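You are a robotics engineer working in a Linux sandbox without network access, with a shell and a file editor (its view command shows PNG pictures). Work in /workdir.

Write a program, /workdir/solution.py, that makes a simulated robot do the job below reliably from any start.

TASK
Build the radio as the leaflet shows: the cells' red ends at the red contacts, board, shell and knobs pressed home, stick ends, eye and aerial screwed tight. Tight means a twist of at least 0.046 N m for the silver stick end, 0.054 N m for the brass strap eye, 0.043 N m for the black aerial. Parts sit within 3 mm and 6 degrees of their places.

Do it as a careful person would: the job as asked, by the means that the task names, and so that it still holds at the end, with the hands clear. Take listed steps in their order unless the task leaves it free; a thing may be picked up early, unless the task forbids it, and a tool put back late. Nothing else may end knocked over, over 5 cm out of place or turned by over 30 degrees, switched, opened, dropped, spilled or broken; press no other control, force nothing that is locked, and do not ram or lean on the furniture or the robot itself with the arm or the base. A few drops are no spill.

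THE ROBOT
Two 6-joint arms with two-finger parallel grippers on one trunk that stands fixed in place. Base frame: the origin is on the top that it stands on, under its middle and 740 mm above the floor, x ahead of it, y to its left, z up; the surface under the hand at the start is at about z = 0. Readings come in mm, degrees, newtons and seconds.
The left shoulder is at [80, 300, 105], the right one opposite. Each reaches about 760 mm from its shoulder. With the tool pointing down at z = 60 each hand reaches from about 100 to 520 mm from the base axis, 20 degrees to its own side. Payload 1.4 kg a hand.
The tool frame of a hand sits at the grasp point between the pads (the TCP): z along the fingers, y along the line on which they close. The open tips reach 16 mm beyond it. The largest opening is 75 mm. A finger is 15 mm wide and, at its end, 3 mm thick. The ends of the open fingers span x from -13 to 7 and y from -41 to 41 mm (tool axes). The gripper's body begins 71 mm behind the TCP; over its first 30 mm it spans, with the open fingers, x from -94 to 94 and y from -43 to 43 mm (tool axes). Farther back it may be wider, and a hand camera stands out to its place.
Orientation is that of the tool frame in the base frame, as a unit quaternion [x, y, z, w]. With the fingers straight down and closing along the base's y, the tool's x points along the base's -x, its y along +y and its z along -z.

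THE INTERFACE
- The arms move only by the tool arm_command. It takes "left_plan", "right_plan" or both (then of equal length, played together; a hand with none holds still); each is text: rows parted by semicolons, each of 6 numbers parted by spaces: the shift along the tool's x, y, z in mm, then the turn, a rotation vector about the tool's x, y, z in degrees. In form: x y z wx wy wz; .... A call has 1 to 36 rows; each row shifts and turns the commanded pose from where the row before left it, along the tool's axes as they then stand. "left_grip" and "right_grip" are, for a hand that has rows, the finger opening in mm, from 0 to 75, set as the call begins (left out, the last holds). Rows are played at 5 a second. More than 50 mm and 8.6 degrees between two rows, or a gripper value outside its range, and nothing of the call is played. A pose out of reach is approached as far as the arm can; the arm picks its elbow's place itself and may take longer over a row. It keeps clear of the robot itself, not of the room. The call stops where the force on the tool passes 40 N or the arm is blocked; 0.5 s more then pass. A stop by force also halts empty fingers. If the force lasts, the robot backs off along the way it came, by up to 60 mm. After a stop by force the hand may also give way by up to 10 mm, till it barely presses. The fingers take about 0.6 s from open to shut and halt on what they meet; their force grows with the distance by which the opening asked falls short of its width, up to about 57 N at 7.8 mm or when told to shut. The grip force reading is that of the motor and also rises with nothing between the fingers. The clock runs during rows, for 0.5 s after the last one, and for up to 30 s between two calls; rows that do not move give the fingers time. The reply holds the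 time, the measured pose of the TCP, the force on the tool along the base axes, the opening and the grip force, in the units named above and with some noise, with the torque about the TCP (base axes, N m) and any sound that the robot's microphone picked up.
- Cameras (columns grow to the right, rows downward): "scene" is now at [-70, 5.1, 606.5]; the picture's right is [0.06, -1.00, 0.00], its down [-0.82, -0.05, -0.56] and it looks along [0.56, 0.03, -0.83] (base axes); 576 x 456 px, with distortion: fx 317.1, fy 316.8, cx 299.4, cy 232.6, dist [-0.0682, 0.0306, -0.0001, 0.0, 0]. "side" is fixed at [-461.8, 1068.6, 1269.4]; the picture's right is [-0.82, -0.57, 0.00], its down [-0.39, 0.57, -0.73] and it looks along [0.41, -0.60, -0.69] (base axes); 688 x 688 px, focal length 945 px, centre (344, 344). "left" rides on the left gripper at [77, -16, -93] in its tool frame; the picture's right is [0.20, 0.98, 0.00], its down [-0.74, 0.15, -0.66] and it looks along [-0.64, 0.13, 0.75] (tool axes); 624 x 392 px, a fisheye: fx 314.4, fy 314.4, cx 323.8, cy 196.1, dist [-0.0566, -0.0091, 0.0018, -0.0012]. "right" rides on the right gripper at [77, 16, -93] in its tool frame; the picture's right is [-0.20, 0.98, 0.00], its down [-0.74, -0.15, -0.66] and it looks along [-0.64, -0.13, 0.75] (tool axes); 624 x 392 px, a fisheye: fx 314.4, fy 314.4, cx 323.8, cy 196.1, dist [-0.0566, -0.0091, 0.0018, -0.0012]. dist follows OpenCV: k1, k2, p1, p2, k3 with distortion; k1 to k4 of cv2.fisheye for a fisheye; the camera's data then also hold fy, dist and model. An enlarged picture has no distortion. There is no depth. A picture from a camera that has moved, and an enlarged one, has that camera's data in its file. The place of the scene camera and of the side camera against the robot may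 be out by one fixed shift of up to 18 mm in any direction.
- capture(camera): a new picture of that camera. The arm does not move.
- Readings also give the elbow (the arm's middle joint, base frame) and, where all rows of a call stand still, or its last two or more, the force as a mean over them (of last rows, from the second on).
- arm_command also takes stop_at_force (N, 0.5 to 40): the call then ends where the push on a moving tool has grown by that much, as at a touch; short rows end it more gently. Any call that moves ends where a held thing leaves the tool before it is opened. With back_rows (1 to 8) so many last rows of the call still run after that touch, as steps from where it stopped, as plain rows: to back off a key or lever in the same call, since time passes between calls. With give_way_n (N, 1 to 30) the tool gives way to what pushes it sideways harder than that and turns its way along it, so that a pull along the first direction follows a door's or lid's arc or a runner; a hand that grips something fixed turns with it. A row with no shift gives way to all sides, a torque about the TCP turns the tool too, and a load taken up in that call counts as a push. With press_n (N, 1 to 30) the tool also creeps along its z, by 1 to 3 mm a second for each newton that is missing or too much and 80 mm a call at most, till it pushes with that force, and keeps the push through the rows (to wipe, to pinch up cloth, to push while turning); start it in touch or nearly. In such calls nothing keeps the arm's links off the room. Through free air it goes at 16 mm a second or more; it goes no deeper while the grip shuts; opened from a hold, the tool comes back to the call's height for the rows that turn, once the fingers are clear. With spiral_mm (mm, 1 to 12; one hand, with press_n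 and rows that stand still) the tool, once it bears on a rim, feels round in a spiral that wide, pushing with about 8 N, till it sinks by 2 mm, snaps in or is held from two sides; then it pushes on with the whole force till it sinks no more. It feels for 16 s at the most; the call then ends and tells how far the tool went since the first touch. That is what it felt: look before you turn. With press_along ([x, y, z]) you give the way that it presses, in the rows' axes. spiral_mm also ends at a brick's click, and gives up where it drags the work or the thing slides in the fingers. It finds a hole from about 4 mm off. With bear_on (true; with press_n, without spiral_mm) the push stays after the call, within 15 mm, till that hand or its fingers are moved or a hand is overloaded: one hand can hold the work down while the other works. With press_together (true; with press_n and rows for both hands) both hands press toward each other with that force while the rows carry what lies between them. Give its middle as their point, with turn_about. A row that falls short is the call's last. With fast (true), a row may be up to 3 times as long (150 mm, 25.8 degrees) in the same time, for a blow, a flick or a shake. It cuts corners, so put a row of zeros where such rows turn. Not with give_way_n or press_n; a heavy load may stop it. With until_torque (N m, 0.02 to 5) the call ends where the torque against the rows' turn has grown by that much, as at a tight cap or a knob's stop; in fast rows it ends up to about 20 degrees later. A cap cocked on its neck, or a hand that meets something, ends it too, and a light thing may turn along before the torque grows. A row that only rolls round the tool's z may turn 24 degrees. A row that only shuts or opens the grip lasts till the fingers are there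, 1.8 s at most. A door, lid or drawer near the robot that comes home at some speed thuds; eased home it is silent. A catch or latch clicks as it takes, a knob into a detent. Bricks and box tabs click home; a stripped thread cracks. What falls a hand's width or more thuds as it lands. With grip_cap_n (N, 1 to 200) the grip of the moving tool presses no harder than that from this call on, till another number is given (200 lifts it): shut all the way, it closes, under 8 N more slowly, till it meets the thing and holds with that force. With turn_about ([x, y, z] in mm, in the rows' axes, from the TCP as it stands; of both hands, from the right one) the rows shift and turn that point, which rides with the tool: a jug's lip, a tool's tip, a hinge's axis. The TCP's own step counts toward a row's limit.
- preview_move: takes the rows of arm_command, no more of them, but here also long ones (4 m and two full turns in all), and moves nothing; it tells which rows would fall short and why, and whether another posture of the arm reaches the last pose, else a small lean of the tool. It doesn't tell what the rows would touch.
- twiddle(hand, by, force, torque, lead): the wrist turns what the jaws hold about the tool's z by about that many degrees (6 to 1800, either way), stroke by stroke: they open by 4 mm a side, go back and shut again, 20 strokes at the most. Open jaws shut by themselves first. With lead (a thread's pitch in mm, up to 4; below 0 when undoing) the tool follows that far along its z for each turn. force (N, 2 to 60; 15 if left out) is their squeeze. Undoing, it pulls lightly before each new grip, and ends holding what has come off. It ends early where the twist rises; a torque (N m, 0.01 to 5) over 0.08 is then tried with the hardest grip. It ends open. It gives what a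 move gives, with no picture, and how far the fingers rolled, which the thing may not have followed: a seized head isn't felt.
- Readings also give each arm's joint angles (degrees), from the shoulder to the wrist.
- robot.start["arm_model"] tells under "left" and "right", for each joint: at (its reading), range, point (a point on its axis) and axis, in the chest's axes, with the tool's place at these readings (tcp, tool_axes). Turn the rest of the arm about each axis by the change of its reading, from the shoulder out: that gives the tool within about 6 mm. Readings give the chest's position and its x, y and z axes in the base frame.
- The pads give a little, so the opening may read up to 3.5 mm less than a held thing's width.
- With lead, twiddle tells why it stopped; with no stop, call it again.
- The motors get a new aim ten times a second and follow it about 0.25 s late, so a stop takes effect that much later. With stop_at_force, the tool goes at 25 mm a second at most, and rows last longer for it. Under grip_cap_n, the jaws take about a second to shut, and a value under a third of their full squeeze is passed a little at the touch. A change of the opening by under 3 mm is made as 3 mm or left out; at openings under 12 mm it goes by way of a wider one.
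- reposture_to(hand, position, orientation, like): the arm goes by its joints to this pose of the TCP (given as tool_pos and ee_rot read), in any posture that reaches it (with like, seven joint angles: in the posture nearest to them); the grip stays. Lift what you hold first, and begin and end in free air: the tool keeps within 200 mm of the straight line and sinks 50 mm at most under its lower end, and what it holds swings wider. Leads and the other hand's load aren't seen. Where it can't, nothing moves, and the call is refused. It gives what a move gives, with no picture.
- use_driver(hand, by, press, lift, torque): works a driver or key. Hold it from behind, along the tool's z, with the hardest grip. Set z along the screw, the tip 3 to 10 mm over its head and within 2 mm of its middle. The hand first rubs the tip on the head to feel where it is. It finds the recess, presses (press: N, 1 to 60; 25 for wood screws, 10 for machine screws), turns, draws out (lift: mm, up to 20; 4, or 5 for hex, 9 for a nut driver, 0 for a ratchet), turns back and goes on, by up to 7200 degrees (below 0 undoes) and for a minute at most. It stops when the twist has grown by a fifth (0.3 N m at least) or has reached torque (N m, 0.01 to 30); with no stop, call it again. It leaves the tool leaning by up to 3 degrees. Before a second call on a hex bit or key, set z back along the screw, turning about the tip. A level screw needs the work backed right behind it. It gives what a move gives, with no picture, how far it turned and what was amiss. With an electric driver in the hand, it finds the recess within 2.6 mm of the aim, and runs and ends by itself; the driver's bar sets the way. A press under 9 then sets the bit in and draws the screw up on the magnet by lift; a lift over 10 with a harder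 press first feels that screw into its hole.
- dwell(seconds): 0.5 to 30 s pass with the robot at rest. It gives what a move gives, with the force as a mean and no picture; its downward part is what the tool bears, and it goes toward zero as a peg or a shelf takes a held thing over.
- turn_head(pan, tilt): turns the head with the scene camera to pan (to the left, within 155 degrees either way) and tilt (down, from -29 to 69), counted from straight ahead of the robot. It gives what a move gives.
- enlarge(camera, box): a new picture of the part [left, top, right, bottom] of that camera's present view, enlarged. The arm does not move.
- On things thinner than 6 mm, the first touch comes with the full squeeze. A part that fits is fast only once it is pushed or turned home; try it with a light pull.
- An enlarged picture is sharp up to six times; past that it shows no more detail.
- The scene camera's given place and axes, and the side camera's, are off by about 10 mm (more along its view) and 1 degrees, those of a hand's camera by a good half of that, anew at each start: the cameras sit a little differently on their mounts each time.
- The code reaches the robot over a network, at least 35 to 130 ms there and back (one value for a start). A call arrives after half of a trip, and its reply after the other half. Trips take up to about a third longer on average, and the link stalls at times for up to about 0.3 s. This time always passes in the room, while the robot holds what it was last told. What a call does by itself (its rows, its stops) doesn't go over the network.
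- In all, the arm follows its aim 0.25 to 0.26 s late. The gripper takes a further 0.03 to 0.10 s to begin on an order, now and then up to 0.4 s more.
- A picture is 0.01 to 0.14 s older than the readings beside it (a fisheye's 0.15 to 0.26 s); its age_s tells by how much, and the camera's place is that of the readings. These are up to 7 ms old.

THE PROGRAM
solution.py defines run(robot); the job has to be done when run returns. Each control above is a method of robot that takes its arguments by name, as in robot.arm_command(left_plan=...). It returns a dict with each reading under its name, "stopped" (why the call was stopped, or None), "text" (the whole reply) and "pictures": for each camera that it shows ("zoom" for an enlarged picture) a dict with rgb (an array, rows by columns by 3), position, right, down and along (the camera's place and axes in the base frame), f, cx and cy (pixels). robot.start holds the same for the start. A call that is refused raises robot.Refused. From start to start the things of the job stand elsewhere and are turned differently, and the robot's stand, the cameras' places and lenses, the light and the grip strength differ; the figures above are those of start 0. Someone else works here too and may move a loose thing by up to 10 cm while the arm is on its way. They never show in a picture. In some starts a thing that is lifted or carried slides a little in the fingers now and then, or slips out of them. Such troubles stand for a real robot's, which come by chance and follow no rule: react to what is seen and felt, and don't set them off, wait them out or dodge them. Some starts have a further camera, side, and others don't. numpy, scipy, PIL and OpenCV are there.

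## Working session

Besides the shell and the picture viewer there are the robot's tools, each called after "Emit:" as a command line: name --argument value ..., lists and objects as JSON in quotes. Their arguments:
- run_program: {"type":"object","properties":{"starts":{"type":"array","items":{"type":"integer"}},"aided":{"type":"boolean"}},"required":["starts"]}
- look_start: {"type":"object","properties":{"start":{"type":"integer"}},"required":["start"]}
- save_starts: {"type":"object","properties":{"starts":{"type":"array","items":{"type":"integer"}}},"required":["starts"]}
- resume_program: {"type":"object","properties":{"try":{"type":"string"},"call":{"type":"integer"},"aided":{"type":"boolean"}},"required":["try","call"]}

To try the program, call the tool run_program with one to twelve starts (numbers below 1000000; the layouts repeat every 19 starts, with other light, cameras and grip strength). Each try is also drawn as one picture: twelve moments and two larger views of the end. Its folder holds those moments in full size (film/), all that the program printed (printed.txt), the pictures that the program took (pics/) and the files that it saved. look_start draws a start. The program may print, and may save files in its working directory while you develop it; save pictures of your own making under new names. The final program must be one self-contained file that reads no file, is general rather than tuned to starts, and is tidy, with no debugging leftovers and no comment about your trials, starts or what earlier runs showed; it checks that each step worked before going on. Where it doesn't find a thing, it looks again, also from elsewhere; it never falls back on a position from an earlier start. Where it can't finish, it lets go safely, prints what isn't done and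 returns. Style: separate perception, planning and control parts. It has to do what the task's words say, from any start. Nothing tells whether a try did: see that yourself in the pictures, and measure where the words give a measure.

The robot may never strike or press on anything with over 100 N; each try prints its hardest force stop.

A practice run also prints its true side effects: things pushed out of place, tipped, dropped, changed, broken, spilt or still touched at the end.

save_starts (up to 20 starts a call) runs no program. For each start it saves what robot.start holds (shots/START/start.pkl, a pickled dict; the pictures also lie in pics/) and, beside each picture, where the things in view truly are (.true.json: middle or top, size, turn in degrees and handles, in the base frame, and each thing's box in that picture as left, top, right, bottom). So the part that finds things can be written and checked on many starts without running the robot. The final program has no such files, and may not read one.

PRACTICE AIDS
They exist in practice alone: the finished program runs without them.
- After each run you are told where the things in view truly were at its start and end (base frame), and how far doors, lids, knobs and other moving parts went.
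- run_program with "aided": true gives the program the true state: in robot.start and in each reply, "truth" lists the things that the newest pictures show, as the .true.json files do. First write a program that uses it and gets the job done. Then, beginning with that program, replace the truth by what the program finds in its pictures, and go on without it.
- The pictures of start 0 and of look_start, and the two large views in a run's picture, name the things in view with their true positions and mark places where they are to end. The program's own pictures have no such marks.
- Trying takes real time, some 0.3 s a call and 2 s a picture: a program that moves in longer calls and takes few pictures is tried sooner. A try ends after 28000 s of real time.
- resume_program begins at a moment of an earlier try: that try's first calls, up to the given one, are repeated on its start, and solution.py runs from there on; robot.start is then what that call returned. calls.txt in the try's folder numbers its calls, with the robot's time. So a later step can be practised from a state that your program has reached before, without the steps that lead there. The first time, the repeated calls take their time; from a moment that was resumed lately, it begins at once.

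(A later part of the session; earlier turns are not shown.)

```bash
cd /workdir && cat src/h_arms.py src/i_calibration.py src/d_camera.py; cat dev/hooks.py dev/harness.py dev/x1.py
```

```text
# ======================================================================
# Arms: kinematics
#
# Joint angles q are turn, shoulder, elbow, wrist pitch, wrist yaw and
# roll. All functions here take whole arrays of postures or poses.
# ======================================================================

JOINT_RANGE = np.array([[-148, -88, 2, -88, 2, -118], [173, 118, 175, 88, 178, 118]], float)


def turns_about(axis, angles):
    """Rotation matrices about axis 0, 1 or 2."""
    a, b = (axis + 1) % 3, (axis + 2) % 3
    R = np.zeros(np.shape(angles) + (3, 3))
    R[..., axis, axis] = 1
    R[..., a, a] = R[..., b, b] = np.cos(np.radians(angles))
    R[..., b, a] = np.sin(np.radians(angles))
    R[..., a, b] = -R[..., b, a]
    return R


def poses(positions, R):
    T = np.zeros(positions.shape[:-1] + (4, 4))
    T[..., :3, :3], T[..., :3, 3], T[..., 3, 3] = R, positions, 1
    return T


def joint_margin(q):
    """Degrees left to the nearest end of a joint's range; far below zero if out of reach."""
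    return np.nan_to_num(np.minimum(q - JOINT_RANGE[0], JOINT_RANGE[1] - q).min(axis=-1), nan=-99)


class Arm:
    """An arm's links, with as much of its errors as is known."""

    SHOULDER, TCP = np.array([20.0, 0, 105]), np.array([-44.0, 0, -166.3])
    UPPER, FOREARM, BEND, WRIST = 264.0, 252.24, 13.76, 74.0
    MASSES = (1.3, 1.0, 0.5, 0.4, 0.7)  # kg, of the links after the shoulder

    def __init__(self, side, errors=np.zeros((4, 6))):
        self.side = side
        self.sign = 1 if side == 'right' else -1
        self.set_errors(errors)

    def set_errors(self, errors):
        """Rows: the joints' offsets, their sag per N m, the step of the camera's mount and that of the base."""
        self.offsets, self.softness, self.mount_step, base_step = errors
        self.base, self.base_axes = np.array([60, -300 * self.sign, 0]) + base_step[:3], turn(base_step[3:])

    def chain(self, q):
        """The places of shoulder, elbow and the two wrist joints, the axes of all joints, and the tool's pose."""
        q = np.moveaxis(q + self.offsets, -1, 0)
        turned = self.base_axes @ turns_about(2, self.sign * q[0])
        shoulder = self.base + turned @ self.SHOULDER
        elbow = shoulder + self.UPPER * (turned @ turns_about(1, q[1]))[..., 2]
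        wrist = elbow + self.FOREARM * (turned @ turns_about(1, q[1] + q[2] - self.BEND))[..., 2]
        pitched = turned @ turns_about(1, q[1] + q[2] + q[3] - 180)
        palm = wrist - self.WRIST * pitched[..., 2]
        yawed = pitched @ turns_about(0, self.sign * (90 - q[4]))
        rolled = yawed @ turns_about(2, -self.sign * q[5])
        axes = [self.sign * turned[..., 2]] + 3 * [turned[..., 1]] + [-self.sign * pitched[..., 0], -self.sign * yawed[..., 2]]
        return [shoulder, elbow, wrist, palm], axes, poses(palm + rolled @ self.TCP, rolled @ DOWN)

    def forward(self, q):
        return self.chain(q)[2]

    def shape(self, q):
        """A rough hull of the arm in this posture."""
        joints, _, T = self.chain(q)
        ball = np.array(list(itertools.product((-1, 0, 1), repeat=3)), float)
        ends = [joint + 48 * unit(ball) for joint in joints]
        ends.append(apply(T, ball * (110, 50, 65) + (0, 0, -45)))
        hull = Shape()
        for link in itertools.pairwise(ends):
            hull.solid(np.vstack(link))
        return hull

    def backward(self, T):
        """The joint angles, elbow up, for these poses of the tool; NaN where the arm is too short."""
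        R = self.base_axes.T @ T[..., :3, :3] @ DOWN
        palm = (T[..., :3, 3] - self.base) @ self.base_axes - R @ self.TCP
        swing = np.degrees(np.arctan2(palm[..., 1], palm[..., 0]))
        M = turns_about(2, -swing) @ R
        pitch = np.arctan2(M[..., 0, 2], M[..., 2, 2])
        out = np.hypot(palm[..., 0], palm[..., 1]) + self.WRIST * np.sin(pitch) - self.SHOULDER[0]
        up = palm[..., 2] + self.WRIST * np.cos(pitch) - self.SHOULDER[2]
        cosine = (out ** 2 + up ** 2 - self.UPPER ** 2 - self.FOREARM ** 2) / (2 * self.UPPER * self.FOREARM)
        bend = np.arccos(np.where(np.abs(cosine) <= 1, cosine, np.nan))
        lift = np.arctan2(out, up) - np.arctan2(self.FOREARM * np.sin(bend), self.UPPER + self.FOREARM * np.cos(bend))
        lift, bend = np.degrees(lift), np.degrees(bend) + self.BEND
        yaw = 90 + self.sign * np.degrees(np.arcsin(np.clip(M[..., 1, 2], -1, 1)))
        roll = -self.sign * np.degrees(np.arctan2(M[..., 1, 0], M[..., 1, 1]))
        pitch = np.degrees(pitch) + 180 - lift - bend
        return np.stack([self.sign * swing, lift, bend, pitch, yaw, roll], axis=-1) - self.offsets

    def sag(self, q):
        """How far each joint gives under the arm's own weight."""
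        (shoulder, elbow, wrist, palm), axes, T = self.chain(q)
        centres = [(shoulder + elbow) / 2, (elbow + wrist) / 2, wrist, palm, (T @ [-40, 0, -100, 1])[..., :3]]
        torques = [0 * palm[..., 0]]
        for k, joint in enumerate([shoulder, elbow, wrist, palm, palm]):
            lever = sum(mass * (centre - joint) for mass, centre in zip(self.MASSES[k:], centres[k:]))
            torques.append((axes[k + 1] * np.cross(lever, -9.81e-3 * Z)).sum(axis=-1))
        return self.softness * np.stack(torques, axis=-1)


# ======================================================================
# Arms: correcting the readings by sight
# ======================================================================

def carried(T):
    """The matrix that turns a small step of a frame into the step of pose T, which rides on that frame."""
    back = T[:3, :3].T
    return np.block([[back, np.radians(back @ np.cross(np.eye(3), T[:3, 3]).T)], [np.zeros((3, 3)), back]])


class Calibration:
    """The errors of both arms and the place of the radio, estimated together from the hands' cameras."""

    USUAL_ERRORS = [(0, 0.2, 0, 0, 0, 0), (0, 0.04, 0.06, 0.34, 1.05, 0.2), (0, 0, 0, 0, 0, 0), (0, 0, -0.8, 0, -0.8, 0)]
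    ERROR_SPREADS = [(0.7, 0.5, 0.7, 1.6, 1.8, 1.8), (0.01, 0.03, 0.06, 0.1, 0.25, 0.3), (6, 6, 6, 0.7, 0.7, 0.7),
                     (6, 4, 1.2, 0.3, 0.35, 0.01)]
    USUAL = np.r_[np.ravel(2 * USUAL_ERRORS), 0, 0, 0]
    SPREADS = np.r_[np.ravel(2 * ERROR_SPREADS), 25, 25, 2]
    UNEXPLAINED = np.diag(np.repeat((0.3, 0.07), 3) ** 2)

    def __init__(self, stated_mounts):
        """stated_mounts gives for each arm the pose of its camera in the tool's frame, as the robot tells it."""
        self.stated_mounts, self.arms = stated_mounts, list(stated_mounts)
        self.rough_radio = np.eye(4)
        self.covariance = np.diag(self.SPREADS ** 2)
        self.views = []
        self._adopt(self.USUAL)

    def _places(self, arm):
        return 24 * self.arms.index(arm) + np.arange(24).reshape(4, 6)

    def _adopt(self, values):
        self.values = values
        for arm in self.arms:
            arm.set_errors(values[self._places(arm)])

    def mount(self, arm):
        return stepped(self.stated_mounts[arm], arm.mount_step)

    @property
    def radio(self):
        x, y, yaw = self.values[-3:]
        return self.rough_radio @ pose((x, y, 0), rot_z(yaw))

    def _expected(self, arm, read):
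        """The camera's pose against the radio at these joint readings, or against the tool if there are none."""
        if read is None:
            return self.mount(arm)
        return inverse(self.radio) @ arm.forward(read + arm.sag(read)) @ self.mount(arm)

    def slopes(self, arm, read):
        """How the expected pose of the camera steps with each of the estimated values."""
        values, centre = self.values, self._expected(arm, read)
        slopes = np.zeros(centre.shape[:-2] + (6, len(values)))
        for k in [*self._places(arm).ravel(), -3, -2, -1]:
            self._adopt(values + 0.01 * np.eye(len(values))[k])
            D = np.linalg.solve(centre, self._expected(arm, read))
            slopes[..., k] = np.concatenate([D[..., :3, 3], np.degrees(D[..., [2, 0, 1], [1, 2, 0]])], axis=-1) / 0.01
        self._adopt(values)
        return slopes

    def add_view(self, arm, read, camera, fit):
        """Takes in a fit of the radio, or of the fingers if read is None, made with the camera at this pose."""
        seen = inverse(fit.T) @ camera
        covariance = np.linalg.inv(fit.information + 1e-3 * np.eye(6))
        if read is None:
            covariance += np.diag([0.6, 0.2, 0.8, 0.2, 0.2, 0.3]) ** 2
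        covariance = carried(seen) @ covariance @ carried(seen).T + self.UNEXPLAINED * (read is not None)
        self.views.append((arm, read, seen, np.linalg.inv(covariance)))
        slopes = [self.slopes(*view[:2]) for view in self.views]
        for _ in range(3):
            information, gradient = np.diag(self.SPREADS ** -2), (self.USUAL - self.values) / self.SPREADS ** 2
            for (arm, read, seen, weight), slope in zip(self.views, slopes):
                miss = step_between(self._expected(arm, read), seen)
                weight = weight / max(1, miss @ weight @ miss / 30) ** 0.5
                information += slope.T @ weight @ slope
                gradient += slope.T @ weight @ miss
            self.covariance = np.linalg.inv(information)
            self._adopt(self.values + self.covariance @ gradient)

    def doubt(self, slopes):
        """How much a view with these slopes would tell."""
        spread = slopes @ self.covariance @ slopes.swapaxes(-1, -2) + self.UNEXPLAINED
        return np.linalg.slogdet(spread)[1] - np.linalg.slogdet(self.UNEXPLAINED)[1]


# ======================================================================
# Perception: cameras
# ======================================================================

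class Lens:
    """Projects points of a camera's frame into its plain, distorted picture."""

    def __init__(self, data):
        self.focal = np.array([data['f'], data.get('fy', data['f'])])
        self.centre = np.array([data['cx'], data['cy']])
        self.size = np.array(data['rgb'].shape[1::-1])
        self.fisheye = data.get('model') == 'fisheye'
        self.dist = np.r_[data.get('dist', []), np.zeros(5)]

    def pixels(self, points):
        points = np.atleast_2d(points)
        k = self.dist
        radius = norm(points[:, :2]) + 1e-9
        if self.fisheye:
            t = np.arctan2(radius, points[:, 2])
            bent = t * (1 + k[0] * t ** 2 + k[1] * t ** 4 + k[2] * t ** 6 + k[3] * t ** 8)
        else:
            t = radius / np.maximum(points[:, 2], 1e-6)
            bent = t * (1 + k[0] * t ** 2 + k[1] * t ** 4 + k[4] * t ** 6)
        return self.centre + self.focal * points[:, :2] * (bent / radius)[:, None]


def camera_pose(data):
    axes = np.array([data['right'], data['down'], data['along']], float).T
    u, _, v = np.linalg.svd(axes)
    return pose(data['position'], u @ v)


class Picture:
    """An enlarged, undistorted picture, with the camera's pose T as well as it is known."""

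    def __init__(self, data, T=None, hiders=()):
        self.rgb = np.asarray(data['rgb'])
        self.f = data['f']
        self.centre = np.array([data['cx'], data['cy']], float)
        self.size = np.array(self.rgb.shape[1::-1])
        self.T = camera_pose(data) if T is None else T
        self.hiders = list(hiders)  # the parts of the robot that are in view
        self.tones = cv2.GaussianBlur(np.log(self.rgb.astype(np.float32) + 12), (0, 0), 0.8)

    @property
    def eye(self):
        return self.T[:3, 3]

    def project(self, points):
        local = apply(inverse(self.T), points)
        return self.centre + self.f * local[..., :2] / np.maximum(local[..., 2:], 1e-6)

    def rays(self, pixels):
        flat = (np.asarray(pixels, float) - self.centre) / self.f
        return np.concatenate([flat, np.ones_like(flat[..., :1])], axis=-1) @ self.T[:3, :3].T

    def at_height(self, pixels, height):
        rays = self.rays(pixels)
        return self.eye + rays * (height - self.eye[2]) / np.minimum(rays[..., 2:], -1e-3)

    def scale(self, point):
        """Pixels to the mm at this point."""
        return self.f / apply(inverse(self.T), point)[..., 2]

    def contains(self, pixels, margin=0):
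        return ((pixels >= margin) & (pixels <= self.size - 1 - margin)).all(axis=-1)

    def sample(self, layer, pixels):
        pixels = np.asarray(pixels, np.float32)
        if not pixels.size:
            return np.zeros(pixels.shape[:-1] + layer.shape[2:])
        grid = pixels.reshape(len(pixels), -1, 2)
        values = cv2.remap(layer, grid, None, cv2.INTER_LINEAR, borderMode=cv2.BORDER_REPLICATE)
        return values.reshape(pixels.shape[:-1] + layer.shape[2:])
for _n in ('park','find_bench','calibrate','line_up','take','set_down','insert','aim','enter','survey','press_home','start_thread','tighten','push_down','fasten','recover'):
    if hasattr(Builder,_n): traced(Builder,_n)
@after(G,'find_radio')
def _(r,pic,guess,*a): note('radio fit',round(r.support,2),step_between(guess,r.T)); shot(pic,[(BACK,r.T)],f'radio {r.support:.2f}',pic.hiders); keep('radio',pic,fit=(r.T,r.support,r.information))
@after(G,'find_fingers')
def _(r,pics,ws):
    for f,p,w in zip(r,pics,ws): note('fingers',w,round(f.support,2),step_between(np.eye(4),f.T)); shot(p,[(finger_shape(w),f.T)],f'fingers {f.support:.2f}'); keep(f'fingers{int(w)}',p,fit=(f.T,f.support,f.information),w=w)
@after(Builder,'calibrate')
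def _(r,b,arm,*a):
    c=b.rig.calibration; note('cal',c.values[c._places(arm)].ravel(),'radio',c.radio[:3,3],round(heading(c.radio[:,0]),2))
    note('resid',np.array([step_between(c._expected(a,rd),seen) for a,rd,seen,_ in c.views if a is arm and rd is not None]).std(0))
    pickle.dump(dict(mounts=[c.stated_mounts[a] for a in c.arms],rough=c.rough_radio,values=c.values,views=[(c.arms.index(v[0]),)+v[1:4] for v in c.views],),open('cal.pkl','wb'))
_pic=Hand.picture
def _p(s,*a):
    STATE['pic']=_pic(s,*a); return STATE['pic']
Hand.picture=_p
_look=Builder.look_at
def _l(b,hand,part,*a):
    T0=part.T
    try: return _look(b,hand,part,*a)
    finally:
        pic=STATE['pic']; K=part.kind; keep('look',pic,kind=K.name,T0=T0,T1=part.T)
        if part.T is None: shot(pic,[(K.shape,T0)],'LOST',pic.hiders)
        else:
            f=fit_shape([pic],K.shape,part.T,belief(part.T,.01,.01),[pic.hiders],(1,)); s=judge(pic,K,f,pic.hiders).score
            note('saw',K.name,round(s,2),apply(part.T,K.middle).round(1),'up',part.T[2,:3],'vs truth',off_truth(K,part.T)); shot(pic,[(K.shape,part.T)],f'look {s:.2f}',pic.hiders)
Builder.look_at=_l
@after(G,'fit_held')
def _(r,pic,K,T,tol):
    tool,hiders=pic.tool,pic.hiders; note('held',K.name,round(r.score,2),'moved',tool[:3,:3].T@(apply(r.T,K.middle)-apply(T,K.middle)),step_between(T,r.T)[3:],'vs truth',off_truth(K,r.T)); shot(pic,[(K.shape,r.T)],f'held {r.score:.2f}',hiders); keep('held',pic,kind=K.name,T0=T,T1=r.T)
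@after(Builder,'sight_radio')
def _(r,b,pic,point,*a):
    note('radio seen off by',apply(r@inverse(b.bench.radio),point)-point,step_between(b.bench.radio,r)[3:]); STATE['radio']=r
@after(Builder,'check')
def _(r,b,hand,part):
    note('check',part.kind.name,r,'seat vs truth',off_truth(part.kind,part.T)); pic=STATE['pic']; T=STATE['radio']@inverse(b.bench.radio)@part.T
    shot(pic,[(part.kind.shape,T)],'check',pic.hiders); keep('check',pic,kind=part.kind.name,T1=T)
@after(G,'plan_leg')
def _(r,part,*a):
    note('leg',r and f'{r.arm.side} slant {r.grasp.slant} last {r.last} cost {r.cost:.1f} take {r.take[:3,3].round()} put {r.put[:3,3].round()} q {r.arm.backward(r.take).round()}')

def store(b):
    os.makedirs('state',exist_ok=True); c=b.rig.calibration
    d=dict(mounts=list(c.stated_mounts.values()),rough=c.rough_radio,values=c.values,cov=c.covariance,views=[(c.arms.index(v[0]),)+v[1:] for v in c.views],radio=b.bench.radio,
           parts=[(p.T,p.seat,p.sure) for p in b.bench.parts],parked=[h.parked for h in b.rig.hands.values()],to_true=STATE.get('to_true'),n=STATE['n'],readings={k:v for k,v in b.rig.readings.items() if k not in('pictures','truth')},
           leaflet=b.bench.leaflet[1],lenses=[h.lens.__dict__ for h in b.rig.hands.values()]+[b.rig.scene_lens.__dict__],cam=b.rig.scene_camera)
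    pickle.dump(d,open(f'state/{STATE["n"]:04d}.pkl','wb'))
def restore(b):
    d=pickle.loads(SAVED); c=b.rig.calibration; c.stated_mounts=dict(zip(c.arms,d['mounts'])); c.rough_radio=d['rough']; c._adopt(d['values']); c.covariance=d['cov']; c.views=[(c.arms[v[0]],)+v[1:] for v in d['views']]
    b.bench=Bench(c.arms,d['radio']); b.rig.readings=d['readings']; STATE['n']=d['n']; b.rig.scene_camera=d['cam']
    if d['to_true'] is not None: STATE['to_true']=d['to_true']
    for p,v in zip(b.bench.parts,d['parts']): p.T,p.seat,p.sure=v
    b.bench.leaflet=(LEAFLET_STAND,d['leaflet'])
    for h,v in zip(b.rig.hands.values(),d['parked']): h.parked=v

@after(Hand,'twist')
def _(r,*a,**k): note('twist',r)


# ---------------- development harness ----------------
import pickle, time, os, traceback
np.set_printoptions(precision=2, suppress=True, linewidth=200)
TRACE = open('trace.txt', 'w'); STATE = dict(n=0, pics=0, t0=time.time(), depth=0, builder=None, truth=None, t=0)
def note(*a):
    print(f'[{STATE["n"]:4d} {STATE["t"]:6.1f}]' + ' ' * STATE['depth'], *a, file=TRACE, flush=True)
SKIP = ('stops so far', 'stopped in row', 't:', 'left_', 'right_', 'chest', 'head pan', 'left joints allow', 'right joints allow')
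def slim(d): return {**d, 'pictures': {k: {**v, 'rgb': np.zeros(v['rgb'].shape[:2] + (0,), np.uint8)} for k, v in d['pictures'].items()}}
class Spy:
    def __init__(s, r): s.r = r; s.start = pickle.loads(START) if 'START' in G else r.start; pickle.dump(slim(s.start), open('start.pkl', 'wb')); s.Refused = r.Refused; STATE['truth'] = r.start.get('truth')
    def __getattr__(s, name):
        def f(**k):
            STATE['n'] += 1
            try: r = getattr(s.r, name)(**k)
            except s.r.Refused as e: note('REFUSED', name, e); raise
            STATE['t'] = r.get('t', STATE['t'])
            if r.get('truth'): STATE['truth'] = r['truth']
            if name in ('enlarge', 'capture'): STATE['data'] = r['pictures']; return r
            h = k.get('hand') or ('left' if 'left_plan' in k else 'right')
            extra = ' | '.join(l for l in r['text'].split('\n') if not l.startswith(SKIP))
            opts = {a: (round(v, 2) if isinstance(v, float) else v) for a, v in k.items() if not a.endswith('plan') and a != 'press_along'}
            if name == 'preview_move' or h + '_tool_pos' not in r: note(' .', name, extra); return r
            b = STATE['builder']; p = pose(r[h + '_tool_pos'], Rotation.from_quat(r[h + '_ee_rot']).as_matrix())
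            T = p
            if b: hd = list(b.rig.hands.values())[h == 'right']; q = hd.ideal.backward(p); T = hd.arm.forward(q + hd.arm.sag(q))
            note(' .', h[0], name[:7], k.get(h + '_plan', ';').count(';') + 1, opts or '', T[:3, 3], 'F', r[h + '_force'], *(['M', r[h + '_torque'], 'roll', r[h + '_joint angles'][-1]] if 'until_torque' in k or STATE.get('M') else []), 'w', r[h + '_width'], r[h + '_gripper_force'], r['stopped'] or '', extra)
            return r
        return f
def shot(pic, items, text, hiders=()):
    STATE['pics'] += 1; im = np.clip(255 * (pic.rgb / 255.) ** (1 / 1.3), 0, 255).astype(np.uint8)
    for k, (sh, T) in enumerate(items):
        for p in Outline(pic, sh, T, hiders, limit=2000).pixels:
            cv2.circle(im, tuple(np.round(p * 16).astype(int)), 9, [(255, 0, 255), (0, 255, 255), (255, 255, 0)][k % 3], -1, cv2.LINE_AA, 4)
    for c, w in (((0, 0, 0), 4), ((255, 255, 0), 1)): cv2.putText(im, f'{STATE["n"]} {text}', (3, 20), 0, .7, c, w)
    os.makedirs('look', exist_ok=True); cv2.imwrite(f'look/{STATE["n"]:04d}_{STATE["pics"]:03d}.jpg', im[..., ::-1])
def keep(tag, pic, **more):
    os.makedirs('keep', exist_ok=True)
    d = dict(tag=tag, jpg=cv2.imencode('.jpg', pic.rgb, [1, 97])[1], f=pic.f, centre=pic.centre, T=pic.T, tool=getattr(pic, 'tool', None), read=getattr(pic, 'read', None), truth=STATE['truth'], n=STATE['n'], **more)
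    b = STATE['builder']
    if b and b.bench: d.update(radio=b.bench.radio, parts=[(p.kind.name, p.T, p.seat) for p in b.bench.parts], widths=[h.width for h in b.rig.hands.values()])
    pickle.dump(d, open(f'keep/{STATE["n"]:04d}_{tag}.pkl', 'wb'))
def after(owner, name):
    def deco(g):
        f = owner[name] if isinstance(owner, dict) else getattr(owner, name)
        def w(*a, **k):
            r = f(*a, **k); g(r, *a, **k); return r
        owner.__setitem__(name, w) if isinstance(owner, dict) else setattr(owner, name, w)
    return deco
def traced(cls, name):
    f = getattr(cls, name)
    def w(s, *a, **k):
        note(name, *[x.kind.name if isinstance(x, Part) else x.name if isinstance(x, Kind) else x for x in a if isinstance(x, (Part, Kind, int))]); STATE['depth'] += 1
        try: return f(s, *a, **k)
        except Setback as e: note('SETBACK', name, e); raise
        finally: STATE['depth'] -= 1
    setattr(cls, name, w)
def off_truth(kind, T):
    c = apply(STATE.get('to_true', np.eye(4)) @ T, kind.middle); d = [c - t['centre'] for t in STATE['truth'] or [] if kind.name in t['name']]
    return min(d, key=norm).round(1) if d else None
G = globals()
exec(HOOKS)
_run = run
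def run(robot):
    _init = Builder.__init__
    def init(s, r): _init(s, r); STATE['builder'] = s
    Builder.__init__ = init
    try: (G.get('dev_run') or _run)(Spy(robot))
    except Exception: note(traceback.format_exc()); print(traceback.format_exc()[-700:])
    print('real', round(time.time() - STATE['t0']), 'cpu', round(time.process_time()))
def dev_run(robot):
    b=Builder(robot)
    if G.get('SAVED'): restore(b)
    else:
        for hand in b.rig.hands.values(): b.park(hand)
        b.find_bench()
        for arm in b.rig.hands: b.calibrate(arm)
        b.survey()
    for kind in LEAFLET_ORDER:
        for seat in range(len(kind.seats)):
            for attempt in range(3):
                if any(p.kind is kind and p.seat==seat for p in b.bench.parts): break
                store(b)
                try: build_in(b,kind,seat)
                except Setback as e:
                    print(STATE['n'],kind.name,e)
                    if b.load: return
                    b.survey()
```

```bash
cd /workdir; ls -la dev runs | head -80
```

```text
dev:
total 132
drwxr-xr-x 2 agent agent 4096 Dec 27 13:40 .
drwxr-xr-x 9 agent agent 4096 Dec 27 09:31 ..
-rw-r--r-- 1 agent agent  667 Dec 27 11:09 aid.py
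-rw-r--r-- 1 agent agent  630 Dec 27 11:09 build.py
-rw-r--r-- 1 agent agent 1229 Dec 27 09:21 cam.py
-rw-r--r-- 1 agent agent 1605 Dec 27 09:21 e1.py
-rw-r--r-- 1 agent agent 2517 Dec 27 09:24 e2.py
-rw-r--r-- 1 agent agent 1119 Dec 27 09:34 e3.py
-rw-r--r-- 1 agent agent 1878 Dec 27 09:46 e4.py
-rw-r--r-- 1 agent agent 1142 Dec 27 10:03 e5.py
-rw-r--r-- 1 agent agent  542 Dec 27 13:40 ed.py
-rw-r--r-- 1 agent agent 3182 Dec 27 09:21 exp_base.py
-rw-r--r-- 1 agent agent 3032 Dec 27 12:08 fake.py
-rw-r--r-- 1 agent agent 4731 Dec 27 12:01 harness.py
-rw-r--r-- 1 agent agent 4244 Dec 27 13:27 hooks.py
-rw-r--r-- 1 agent agent 2118 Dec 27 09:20 kin.py
-rw-r--r-- 1 agent agent 6065 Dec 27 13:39 lib.py
-rw-r--r-- 1 agent agent  455 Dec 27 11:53 lk.py
-rw-r--r-- 1 agent agent 4106 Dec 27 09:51 pm.py
-rw-r--r-- 1 agent agent  807 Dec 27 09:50 show.py
-rwxr-xr-x 1 agent agent  585 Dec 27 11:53 tr.sh
-rw-r--r-- 1 agent agent  929 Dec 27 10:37 truth.py
-rw-r--r-- 1 agent agent 1045 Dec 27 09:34 views.py
-rw-r--r-- 1 agent agent  653 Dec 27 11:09 x1.py
-rw-r--r-- 1 agent agent 1187 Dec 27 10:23 x2.py
-rw-r--r-- 1 agent agent 1139 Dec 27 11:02 x3.py
-rw-r--r-- 1 agent agent 1780 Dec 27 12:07 x4.py
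-rw-r--r-- 1 agent agent 1430 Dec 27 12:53 x5.py
-rw-r--r-- 1 agent agent  901 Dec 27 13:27 x6.py

runs:
total 260
drwxr-xr-x 65 agent agent 4096 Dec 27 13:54 .
drwxr-xr-x  9 agent agent 4096 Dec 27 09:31 ..
drwxr-xr-x  4 agent agent 4096 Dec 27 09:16 002_start4
drwxr-xr-x  4 agent agent 4096 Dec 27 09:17 003_start4
drwxr-xr-x  4 agent agent 4096 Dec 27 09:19 004_start4
drwxr-xr-x  4 agent agent 4096 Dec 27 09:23 005_start4
drwxr-xr-x  4 agent agent 4096 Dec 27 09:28 006_start4
drwxr-xr-x  4 agent agent 4096 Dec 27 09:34 007_start9
drwxr-xr-x  4 agent agent 4096 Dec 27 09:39 008_start9
drwxr-xr-x  4 agent agent 4096 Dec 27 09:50 009_start22
drwxr-xr-x  4 agent agent 4096 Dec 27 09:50 009_start24
drwxr-xr-x  4 agent agent 4096 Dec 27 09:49 009_start25
drwxr-xr-x  4 agent agent 4096 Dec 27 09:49 009_start30
drwxr-xr-x  4 agent agent 4096 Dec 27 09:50 009_start31
drwxr-xr-x  4 agent agent 4096 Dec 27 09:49 009_start33
drwxr-xr-x  4 agent agent 4096 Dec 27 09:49 009_start36
drwxr-xr-x  4 agent agent 4096 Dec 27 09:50 009_start45
drwxr-xr-x  4 agent agent 4096 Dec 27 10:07 010_start4
drwxr-xr-x  6 agent agent 4096 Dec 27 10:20 011_start11
drwxr-xr-x  6 agent agent 4096 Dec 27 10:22 011_start4
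drwxr-xr-x  6 agent agent 4096 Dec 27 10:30 012_start11
drwxr-xr-x  6 agent agent 4096 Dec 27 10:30 012_start13
drwxr-xr-x  6 agent agent 4096 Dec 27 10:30 012_start4
drwxr-xr-x  6 agent agent 4096 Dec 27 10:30 012_start5
drwxr-xr-x  6 agent agent 4096 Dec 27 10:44 013_start0
drwxr-xr-x  6 agent agent 4096 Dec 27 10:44 013_start11
drwxr-xr-x  6 agent agent 4096 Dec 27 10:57 014_start0
drwxr-xr-x  6 agent agent 4096 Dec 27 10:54 014_start11
drwxr-xr-x  4 agent agent 4096 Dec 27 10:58 015_start0
drwxr-xr-x  4 agent agent 4096 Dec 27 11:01 016_start0
drwxr-xr-x  4 agent agent 4096 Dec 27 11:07 017_start0
drwxr-xr-x  7 agent agent 4096 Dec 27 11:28 018_start17
drwxr-xr-x  7 agent agent 4096 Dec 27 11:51 018_start2
drwxr-xr-x  7 agent agent 4096 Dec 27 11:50 018_start8
drwxr-xr-x  7 agent agent 4096 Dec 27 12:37 019_start19
drwxr-xr-x  7 agent agent 4096 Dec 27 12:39 019_start21
drwxr-xr-x  7 agent agent 4096 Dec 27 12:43 019_start23
drwxr-xr-x  7 agent agent 4096 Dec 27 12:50 019_start27
drwxr-xr-x  7 agent agent 4096 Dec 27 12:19 019_start28
drwxr-xr-x  7 agent agent 4096 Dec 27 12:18 019_start32
drwxr-xr-x  7 agent agent 4096 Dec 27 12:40 019_start39
drwxr-xr-x  7 agent agent 4096 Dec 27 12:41 019_start55
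drwxr-xr-x  4 agent agent 4096 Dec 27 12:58 020_start21
drwxr-xr-x  4 agent agent 4096 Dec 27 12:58 020_start23
drwxr-xr-x  4 agent agent 4096 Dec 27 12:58 020_start39
drwxr-xr-x  7 agent agent 4096 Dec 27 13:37 021_start57
```

```bash
cd /workdir && cat dev/x4.py dev/x5.py dev/fake.py dev/truth.py dev/build.py tmp/v2.py dev/lib.py
```

```text
_aim=Builder.aim
def _a(b,seat,home,nudge):
    k=b.load.part.kind; first=STATE.get('aimed') is not b.load; STATE['aimed']=b.load
    off=np.array([1.5,1.3,0]) if first and (k is KNOB and seat==1 or k is STICK_END) else 0
    return _aim(b,seat,home,nudge+off)
Builder.aim=_a
_t=Builder.tighten
def _tt(b,hand,part,axis,angle):
    _t(b,hand,part,axis,angle)
    if abs(b.bench.radio[1,3]-140)>25: return
    kind=part.kind; opening=kind.holds[0].width+10
    stroke=screwing_stroke(hand.arm,kind,pose(np.r_[axis[:2],part.T[2,3]]),b.bench.heights(without=part))
    for grip in (8,14,20,30,45,200):
        here=np.abs(stroke[:,5]-hand.joints[5]).argmin(); hand.play(hand.rows([stroke[here::-1]],42),opening); hand.grip(0,grip_cap_n=grip)
        for tq in (.05,.08,.12,.18,.27,.4,.6,1.):
            here=np.abs(stroke[:,5]-hand.joints[5]).argmin(); turned,stop=hand.twist(stroke[here:here+21],tq); note('TEST',kind.name,grip,tq,round(turned,1),stop,b.rig.heard)
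            if not stop or 'crack' in b.rig.heard: break
        hand.grip(opening)
        if 'crack' in b.rig.heard: break
Builder.tighten=_tt
def dev_run(robot):
    b=Builder(robot)
    for hand in b.rig.hands.values(): b.park(hand)
    b.find_bench()
    for arm in b.rig.hands: b.calibrate(arm)
    b.survey()
    for kind,seat in [(EYE,0),(KNOB,0),(KNOB,1),(RED_GIMBAL,0),(STICK_END,0),(MODULE,0),(AERIAL,0)]:
        for attempt in range(2):
            if any(p.kind is kind and p.seat==seat for p in b.bench.parts): break
            store(b)
            try: build_in(b,kind,seat)
            except Setback as e:
                print(STATE['n'],kind.name,e)
                if b.load:
                    b.load.hand.go_straight(shifted(b.load.hand.T,20*Z)); b.set_down(seat)
                b.survey()
def dev_run(robot):
    rig=Rig(robot); h=list(rig.hands.values())[0]; A=h.ideal; log=[]
    def q(): return A.backward(h.read_pose)
    cmd=[None]
    def jog(dqs,tag,**k):
        c=q(); rows=[]
        for dq in dqs: rows.append(step_between(A.forward(c),A.forward(c+dq))); c=c+dq
        r=h.play(rows,**k); cmd[0]=cmd[0]+np.sum(dqs,axis=0); log.append((tag,cmd[0].copy(),q(),r['t'],r['left_force'],r['left_torque'],r['left_joint angles']))
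    T=pose((330,200,110),rot_z(-45)@DOWN); h.go_straight(T); h.play([np.zeros(6)]*3); cmd[0]=q()
    E=np.eye(6); O=np.zeros(6)
    for j in range(5):
        st=.04 if j==0 else .08
        for way,n in ((1,16),(-1,26),(1,10)):
            for i in range(n): jog([way*st*E[j]],f'step{j}')
    for j in (1,3,4,0):
        for size in (.6,.3,-.9,-.3,-.15,.9,.15,.15):
            jog([size*E[j]*(.5 if j==0 else 1)],f'jump{j}'); jog([O],f'wait{j}')
    D=np.array([.5,1,1,1,1,1]); rng=np.random.default_rng(1)
    for per in (1,2):
        for rep in range(6):
            jog([rng.uniform(-1.5,1.5,6)]+[O],'kick')
            amps=np.linspace(1.6 if per==1 else 1.0,.15,12); path=[O]+[D*a*(-1)**i for i,a in enumerate(amps)]+[O]
            jog([(b-a)/per for a,b in zip(path,path[1:]) for _ in range(per)],f'dither{per}')
    for n in (1,4,12):
        for rep in range(6):
            jog([-1.2*D,O],'back'); jog([1.2*D/n]*n+[O],f'ramp{n}')
    pickle.dump(log,open('log.pkl','wb'))
"""kinematic stand-in, to catch plain errors: python dev/fake.py LAYOUT"""
exec(open("/workdir/dev/lib.py").read())
exec(open('/workdir/dev/truth.py').read())
import pickle,time
L=int(sys.argv[1]); start=pickle.load(open(f'/workdir/shots/{L}/start.pkl','rb'))
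class Fake:
    class Refused(Exception): pass
    def __init__(s):
        s.start=start; s.r={k:v for k,v in start.items() if k!='pictures'}; s.n=0; s.t=0; s.turn=0
    def reply(s,**k): s.n+=1; return {**s.r,'stopped':None,'text':'','pictures':{},**k}
    def arm_command(s,**k):
        stop=None; text=''
        for side in ('left','right'):
            if side+'_plan' not in k: continue
            T=pose(s.r[side+'_tool_pos'],Rotation.from_quat(s.r[side+'_ee_rot']).as_matrix()); rows=[np.array(r.split(),float) for r in k[side+'_plan'].split(';')]
            assert len(rows)<=36; s.t+=.2*len(rows)+.6
            for r in rows:
                assert norm(r[:3])<=50 and norm(r[3:])<=8.6,r
                T=stepped(T,r)
                if joint_margin(Arm(side).backward(T))<0: print('out of reach',side); text='out of reach'; break
                if 'until_torque' in k:
                    s.turn+=r[5]
                    if s.turn>1080: stop='torque'; break
            s.r[side+'_tool_pos']=T[:3,3]; s.r[side+'_ee_rot']=Rotation.from_matrix(T[:3,:3]).as_quat()
            if side+'_grip' in k: s.r[side+'_width']=max(k[side+'_grip'],WIDTH[0] if 'grip_cap_n' in k else 0)
        if k.get('press_n',0)>=16: text='heard: snap'
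        return s.reply(stopped=stop,text=text)
    def enlarge(s,camera,box):
        assert box[2]-box[0]>4 and box[3]-box[1]>4,box
        d=dict(start['pictures'][camera])
        if camera!='scene':
            h=[h for h in b.rig.hands.values() if h.arm.side==camera][0]; T=h.read_pose@b.rig.calibration.stated_mounts[h.arm]
            d.update(position=T[:3,3],right=T[:3,0],down=T[:3,1],along=T[:3,2])
        s.n+=1; return dict(text='',stopped=None,pictures={'zoom':d})
    def preview_move(s,**k): return dict(text='',stopped=None)
WIDTH=[0]
fit_resting=lambda p,k,T,*a: Sighting(T,.9);  locate=lambda *a: Sighting(np.eye(4),0.); fit_held=lambda p,k,T,*a: Sighting(T,.9)
fit_shape=lambda p,s,T,*a,**k: Fit(T,.9,100,np.eye(6))
judge=lambda p,k,f,*a: Sighting(f.T,.9); locate=lambda p,k,near,*a: Sighting(pose(near),0.)
R=Fake(); b=Builder(R); b.bench=bench_from_truth(layout_truth(L)); b.bench.arms=list(b.rig.hands); b.rig.calibration.rough_radio=b.bench.radio
_take=Builder.take
def take(s,part,leg): WIDTH[0]=leg.grasp.width; R.turn=0; print('   leg',leg.arm.side,leg.grasp.slant,leg.last,round(leg.cost,1)); return _take(s,part,leg)
Builder.take=take
for kind in LEAFLET_ORDER:
    for seat in range(len(kind.seats)):
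        t=time.time(); print(kind.name,R.n,round(R.t))
        try: build_in(b,kind,seat)
        except Setback as e:
            print('SETBACK',e); p=[p for p in b.bench.parts if p.kind is kind and p.seat is None][0]; p.T,p.seat=b.bench.seat_pose(kind,seat),seat; b.load=None
print(R.n,R.t)
def layout_truth(s):
    import json,glob
    T={}
    for f in sorted(glob.glob(f'/workdir/shots/{s}/pics/*.true.json')):
        d=json.load(open(f)); d=d if isinstance(d,list) else d.get('things',d)
        for t in d: T[(t['name'],tuple(t['centre']))]=t
    return list(T.values())
def truth_pose(K,t):
    yaw,tilt=t['yaw'],t['tilt']
    if K is CELL: R=rot_z(yaw)@rot_y(90)
    else: R=rot_z(yaw)@rot_y(tilt if tilt>30 else 0)
    T=pose(np.array(t['centre'])-R@K.middle,R); low=apply(T,K.corners)[:,2].min()
    return shifted(T,-min(low,0)*Z)
def bench_from_truth(tr):
    a=[t for t in tr if 'aerial' in t['name']][0]['centre']; b=Bench([Arm(s,np.array(Calibration.USUAL_ERRORS)) for s in ('left','right')],pose([a[0]-140,a[1]+150,8.],rot_z(-90)))
    for t in tr:
        K=[k for k in LEAFLET_ORDER if k.name in t['name']][0]; p=[p for p in b.parts if p.kind is K and p.T is None][0]; p.T=truth_pose(K,t)
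    return b
import sys,glob
s=''.join(open(f).read() for f in sorted(glob.glob('/workdir/src/*.py')))
if sys.argv[1]!='final':
    args=sys.argv[2:]
    for a in [a for a in args if a.endswith('.pkl')]:
        s+='\nSAVED = '+repr(open(a,'rb').read())+'\nSTART = '+repr(open(a.split('state/')[0]+'start.pkl','rb').read())+'\n'
    hooks=''.join(open(f'/workdir/dev/{f}.py').read()+'\n' for f in ['truth']+[a for a in args if not a.endswith('.pkl')]+['hooks'])
    s+='\nHOOKS = '+repr(hooks)+'\n'+open('/workdir/dev/harness.py').read()
open('/workdir/solution.py','w').write(s); compile(s,'solution.py','exec'); print(s.count('\n'),'lines')
exec(open('/workdir/dev/lib.py').read())
import json,time,pickle
from multiprocessing import Pool
exec(open('/workdir/dev/truth.py').read())
def job(s):
    bench=bench_from_truth(layout_truth(s)); out=[]; t0=time.time(); legs=0
    for kind in LEAFLET_ORDER:
        for i,part in enumerate([p for p in bench.parts if p.kind is kind]):
            seat=bench.seat_pose(kind,i); txt=''
            for n in range(5):
                leg=plan_leg(part,seat,bench,[])
                if leg is None: txt+=' NONE'; break
                hov=stepped(leg.take,np.r_[0,0,-HOVER,0,0,0]); home=leg.arm.forward(np.array([0,0,100,70,90,0.]))
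                r1=plan_route(leg.arm,home,hov,bench.heights(),min(75,leg.grasp.width+24))
                r2=plan_route(leg.arm,shifted(leg.take,LIFT*Z),shifted(leg.put,(LIFT+kind.entry*leg.last)*Z),bench.heights(part),leg.grasp.width,apply(inverse(leg.grasp.T),kind.corners))
                txt+=f' {leg.arm.side[0]}{leg.grasp.slant}'+(f':{leg.cost:.0f}' if n==0 else '')+('!1' if r1 is None else '')+('!2' if r2 is None else ''); legs+=1
                if leg.last: break
                T=leg.put@inverse(leg.grasp.T); up=max(kind.rests,key=lambda u:unit(u)@T[2,:3]) if kind.spins or abs(T[2,2])>.8 else T[2,:3]*[1,1,0]
                R=turn_onto(T[:3,:3]@up,Z)@T[:3,:3]; c=apply(T,kind.middle); c[2]=bench.heights(part).floor(c[None])[0]-((kind.corners-kind.middle)@R[2]).min(); part.T=pose(c-R@kind.middle,R)
            part.T=seat; part.seat=i; out.append(kind.name.split()[-1][:4]+txt)
    return f'{s} legs {legs} {time.time()-t0:.0f}s: '+'|'.join(out)
for r in Pool(2).imap(job,[int(a) for a in sys.argv[1:]] or range(19)): print(r,flush=True)
import glob,sys,os
sys.path.insert(0,'/workdir/dev')
for _f in sorted(glob.glob('/workdir/src/*.py')): exec(compile(open(_f).read(),_f,'exec'))
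from show import load,tile
np.set_printoptions(precision=2,suppress=True,linewidth=170)
def overlay(pic,items,gain=1.4,up=1,hiders=()):
    im=np.clip(255*(pic.rgb/255.)**(1/gain),0,255).astype(np.uint8)
    if up!=1: im=cv2.resize(im,None,fx=up,fy=up,interpolation=cv2.INTER_CUBIC)
    for k,(sh,T) in enumerate(items):
        o=Outline(pic,sh,T,hiders,limit=9000)
        for p in o.pixels: cv2.circle(im,tuple(np.round(((p+.5)*up-.5)*16).astype(int)),10,[(255,0,255),(0,255,255),(255,255,0),(255,0,0)][k%4],-1,cv2.LINE_AA,4)
    return im
def rectify(pic,T,z,half=(100,90),res=8,centre=(0,0)):
    u=np.arange(-half[0]*res,half[0]*res)/res+centre[0]; v=-np.arange(-half[1]*res,half[1]*res)/res+centre[1]
    U,V=np.meshgrid(u,v); px=pic.project(apply(T,np.stack([U,V,U*0+z],-1)))
    return pic.sample(pic.rgb,px)
def grid(im,half,res,centre=(0,0),step=10,gain=1.5):
    im=np.clip(255*(im/255.)**(1/gain),0,255).astype(np.uint8); o=im.copy()
    for a in range(-200,201,step):
        x=int((a-centre[0]+half[0])*res); y=int((half[1]-a+centre[1])*res)
        cv2.line(o,(x,0),(x,9999),(255,255,0),1); cv2.line(o,(0,y),(9999,y),(255,255,0),1)
    o=cv2.addWeighted(im,.75,o,.25,0)
    for a in range(-200,201,step):
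        x=int((a-centre[0]+half[0])*res); y=int((half[1]-a+centre[1])*res)
        cv2.putText(o,str(a),(x+1,12),0,.4,(255,255,255)); cv2.putText(o,str(a),(1,y-2),0,.4,(255,255,255))
    return o
def bundle(pics,poses,model,p,free,hiders=None,group=None,reaches=(2,1.5,1,.7,.5),sig=1.0,prior=None,verbose=True,args=None,priors=None,exp=None):
    """joint fit of shape parameters and one pose per picture"""
    p=dict(p); p0=dict(p); poses=list(poses); n=len(free); exp=exp or list(poses); args=args or [()]*len(pics); group=group or list(range(len(pics)))
    for reach in reaches:
        M={a:(model(p,*a),[model({**p,k:p[k]+1e-3},*a) for k in free]) for a in set(args)}
        outs=[]; S=[]
        for i,pic in enumerate(pics):
            sh,pert=M[args[i]]; T=poses[group[i]]; o=Outline(pic,sh,T,hiders[i] if hiders else (),limit=3000).search(reach); eye=apply(inverse(T),pic.eye); outs.append(o)
            base=sh.edges_from(eye)[0]; D=[]
            for q in pert:
                e=q.edges_from(eye)[0]; D.append((e-base)[o.chosen]/1e-3 if e.shape==base.shape else 0*o.points)
            S.append(np.array(D))
        dp=np.zeros(n); P0=[o.points.copy() for o in outs]
        for spread in reach*np.array([.5,.35,.25,.2,.15,.15]):
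            N=n+6*len(poses); H=np.zeros((N,N)); g=np.zeros(N)
            H[:n,:n]=np.eye(n)/sig**2; g[:n]=-(np.array([p[k]-p0[k] for k in free])+dp)/sig**2
            for i,o in enumerate(outs):
                Si=S[i]; o.points=P0[i]+np.tensordot(dp,Si,1); i=group[i]; m,J=o.misses(poses[i]); v=o.votes(m,spread); v/=v.sum(1,keepdims=True)+.25; v*=(o.spacing/5/o.blur(max(spread/2,.12))**2)[:,None]
                JJ=np.c_[np.einsum('knj,nj->nk',Si,J[:,:3]),J]; ix=np.r_[np.arange(n),n+6*i+np.arange(6)]
                H[np.ix_(ix,ix)]+=(JJ.T*v.sum(1))@JJ; g[ix]+=JJ.T@(v*m).sum(1)
                Pr=(priors[i] if priors else belief(exp[i],*(prior or (8,4))))/group.count(i); H[np.ix_(ix[n:],ix[n:])]+=Pr; g[ix[n:]]-=Pr@step_between(exp[i],poses[i])
            d=np.linalg.solve(H,g); dp+=d[:n]; poses=[stepped(T,d[n+6*i:n+6*i+6]) for i,T in enumerate(poses)]
        for k,v in zip(free,dp): p[k]+=v
    sd=np.sqrt(np.diag(np.linalg.inv(H)))[:n]
    if verbose:
        print('  '.join(f'{k}={p[k]:.2f}({s:.2f})' for k,s in zip(free,sd)))
        print('support',np.array([o.votes(o.misses(T)[0],.25).max(1).mean() for o,T in zip(outs,[poses[g] for g in group])]))
    return p,poses
def kind_named(name): return [k for k in LEAFLET_ORDER if k.name in name][0]
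def crop(pic,items,size=300,gain=1.4,pad=.58,centre=None,r=None,hiders=()):
    if centre is None:
        px=pic.project(apply(items[0][1],items[0][0].corners())); c=(px.min(0)+px.max(0))/2; r=np.ptp(px,axis=0).max()*pad
    else: c=pic.project(centre); r=r*pic.scale(centre)
    k=size/2/r; im=np.clip(255*(pic.rgb/255.)**(1/gain),0,255).astype(np.uint8)
    out=cv2.warpAffine(im,np.array([[k,0,size/2-k*c[0]],[0,k,size/2-k*c[1]]]),(size,size),flags=cv2.INTER_CUBIC)
    for j,(sh,T) in enumerate(items):
        o=Outline(pic,sh,T,hiders,limit=9000)
        for p in (o.pixels-c)*k+size/2: cv2.circle(out,tuple(np.round(p*16).astype(int)),7,[(255,0,255),(0,255,255),(255,255,0)][j%3],-1,cv2.LINE_AA,4)
    return out
def label(im,text):
    for i,t in enumerate(text.split('\n')): cv2.putText(im,t,(2,12+13*i),0,.42,(0,0,0),3); cv2.putText(im,t,(2,12+13*i),0,.42,(255,255,0))
    return im

import pickle
def kept(path):
    d=pickle.load(open(path,'rb')); rgb=cv2.imdecode(d['jpg'],1); pic=Picture(dict(rgb=rgb,f=d['f'],cx=d['centre'][0],cy=d['centre'][1]),d['T']); pic.tool=d['tool']; pic.read=d['read']; d['pic']=pic
    return d
def bench_of(d):
    b=Bench([Arm('left'),Arm('right')],d['radio'])
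    for p,(n,T,s) in zip(b.parts,d['parts']): p.T,p.seat=T,s
    return b
def kept_hand(f):
    d=kept(f); side=0 if norm(d['tool'][:3,3]-Arm('left').forward(d['read'])[:3,3])<40 else 1
    d['pic'].hiders=[(finger_shape(round(2*d['widths'][side])/2),d['tool'],-.4)]; d['bench']=bench_of(d); return d
def scene_log(run,s):
    from show import folder
    f=folder(run,s); L=pickle.load(open(f+'/log.pkl','rb')); d=pickle.load(open(sorted(glob.glob(f+'/state/*.pkl'))[0],'rb'))
    v=d['values']; arms=[Arm('left',v[:24].reshape(4,6)),Arm('right',v[24:48].reshape(4,6))]; b=Bench(arms,d['radio']); b.leaflet=(LEAFLET_STAND,d['leaflet'])
    for p,x in zip(b.parts,d['parts']): p.T,p.seat,p.sure=x
    pics=[]
    for e in L['pics'][L['n']:]:
        p=Picture(dict(rgb=cv2.imdecode(e['jpg'],1),f=e['f'],cx=e['centre'][0],cy=e['centre'][1]),e['T'],[(a.shape(q),np.eye(4),0.) for a,q in zip(arms,e['q'])]); p.point,p.radius=e['point'],e['radius']; pics.append(p)
    return b,pics
```

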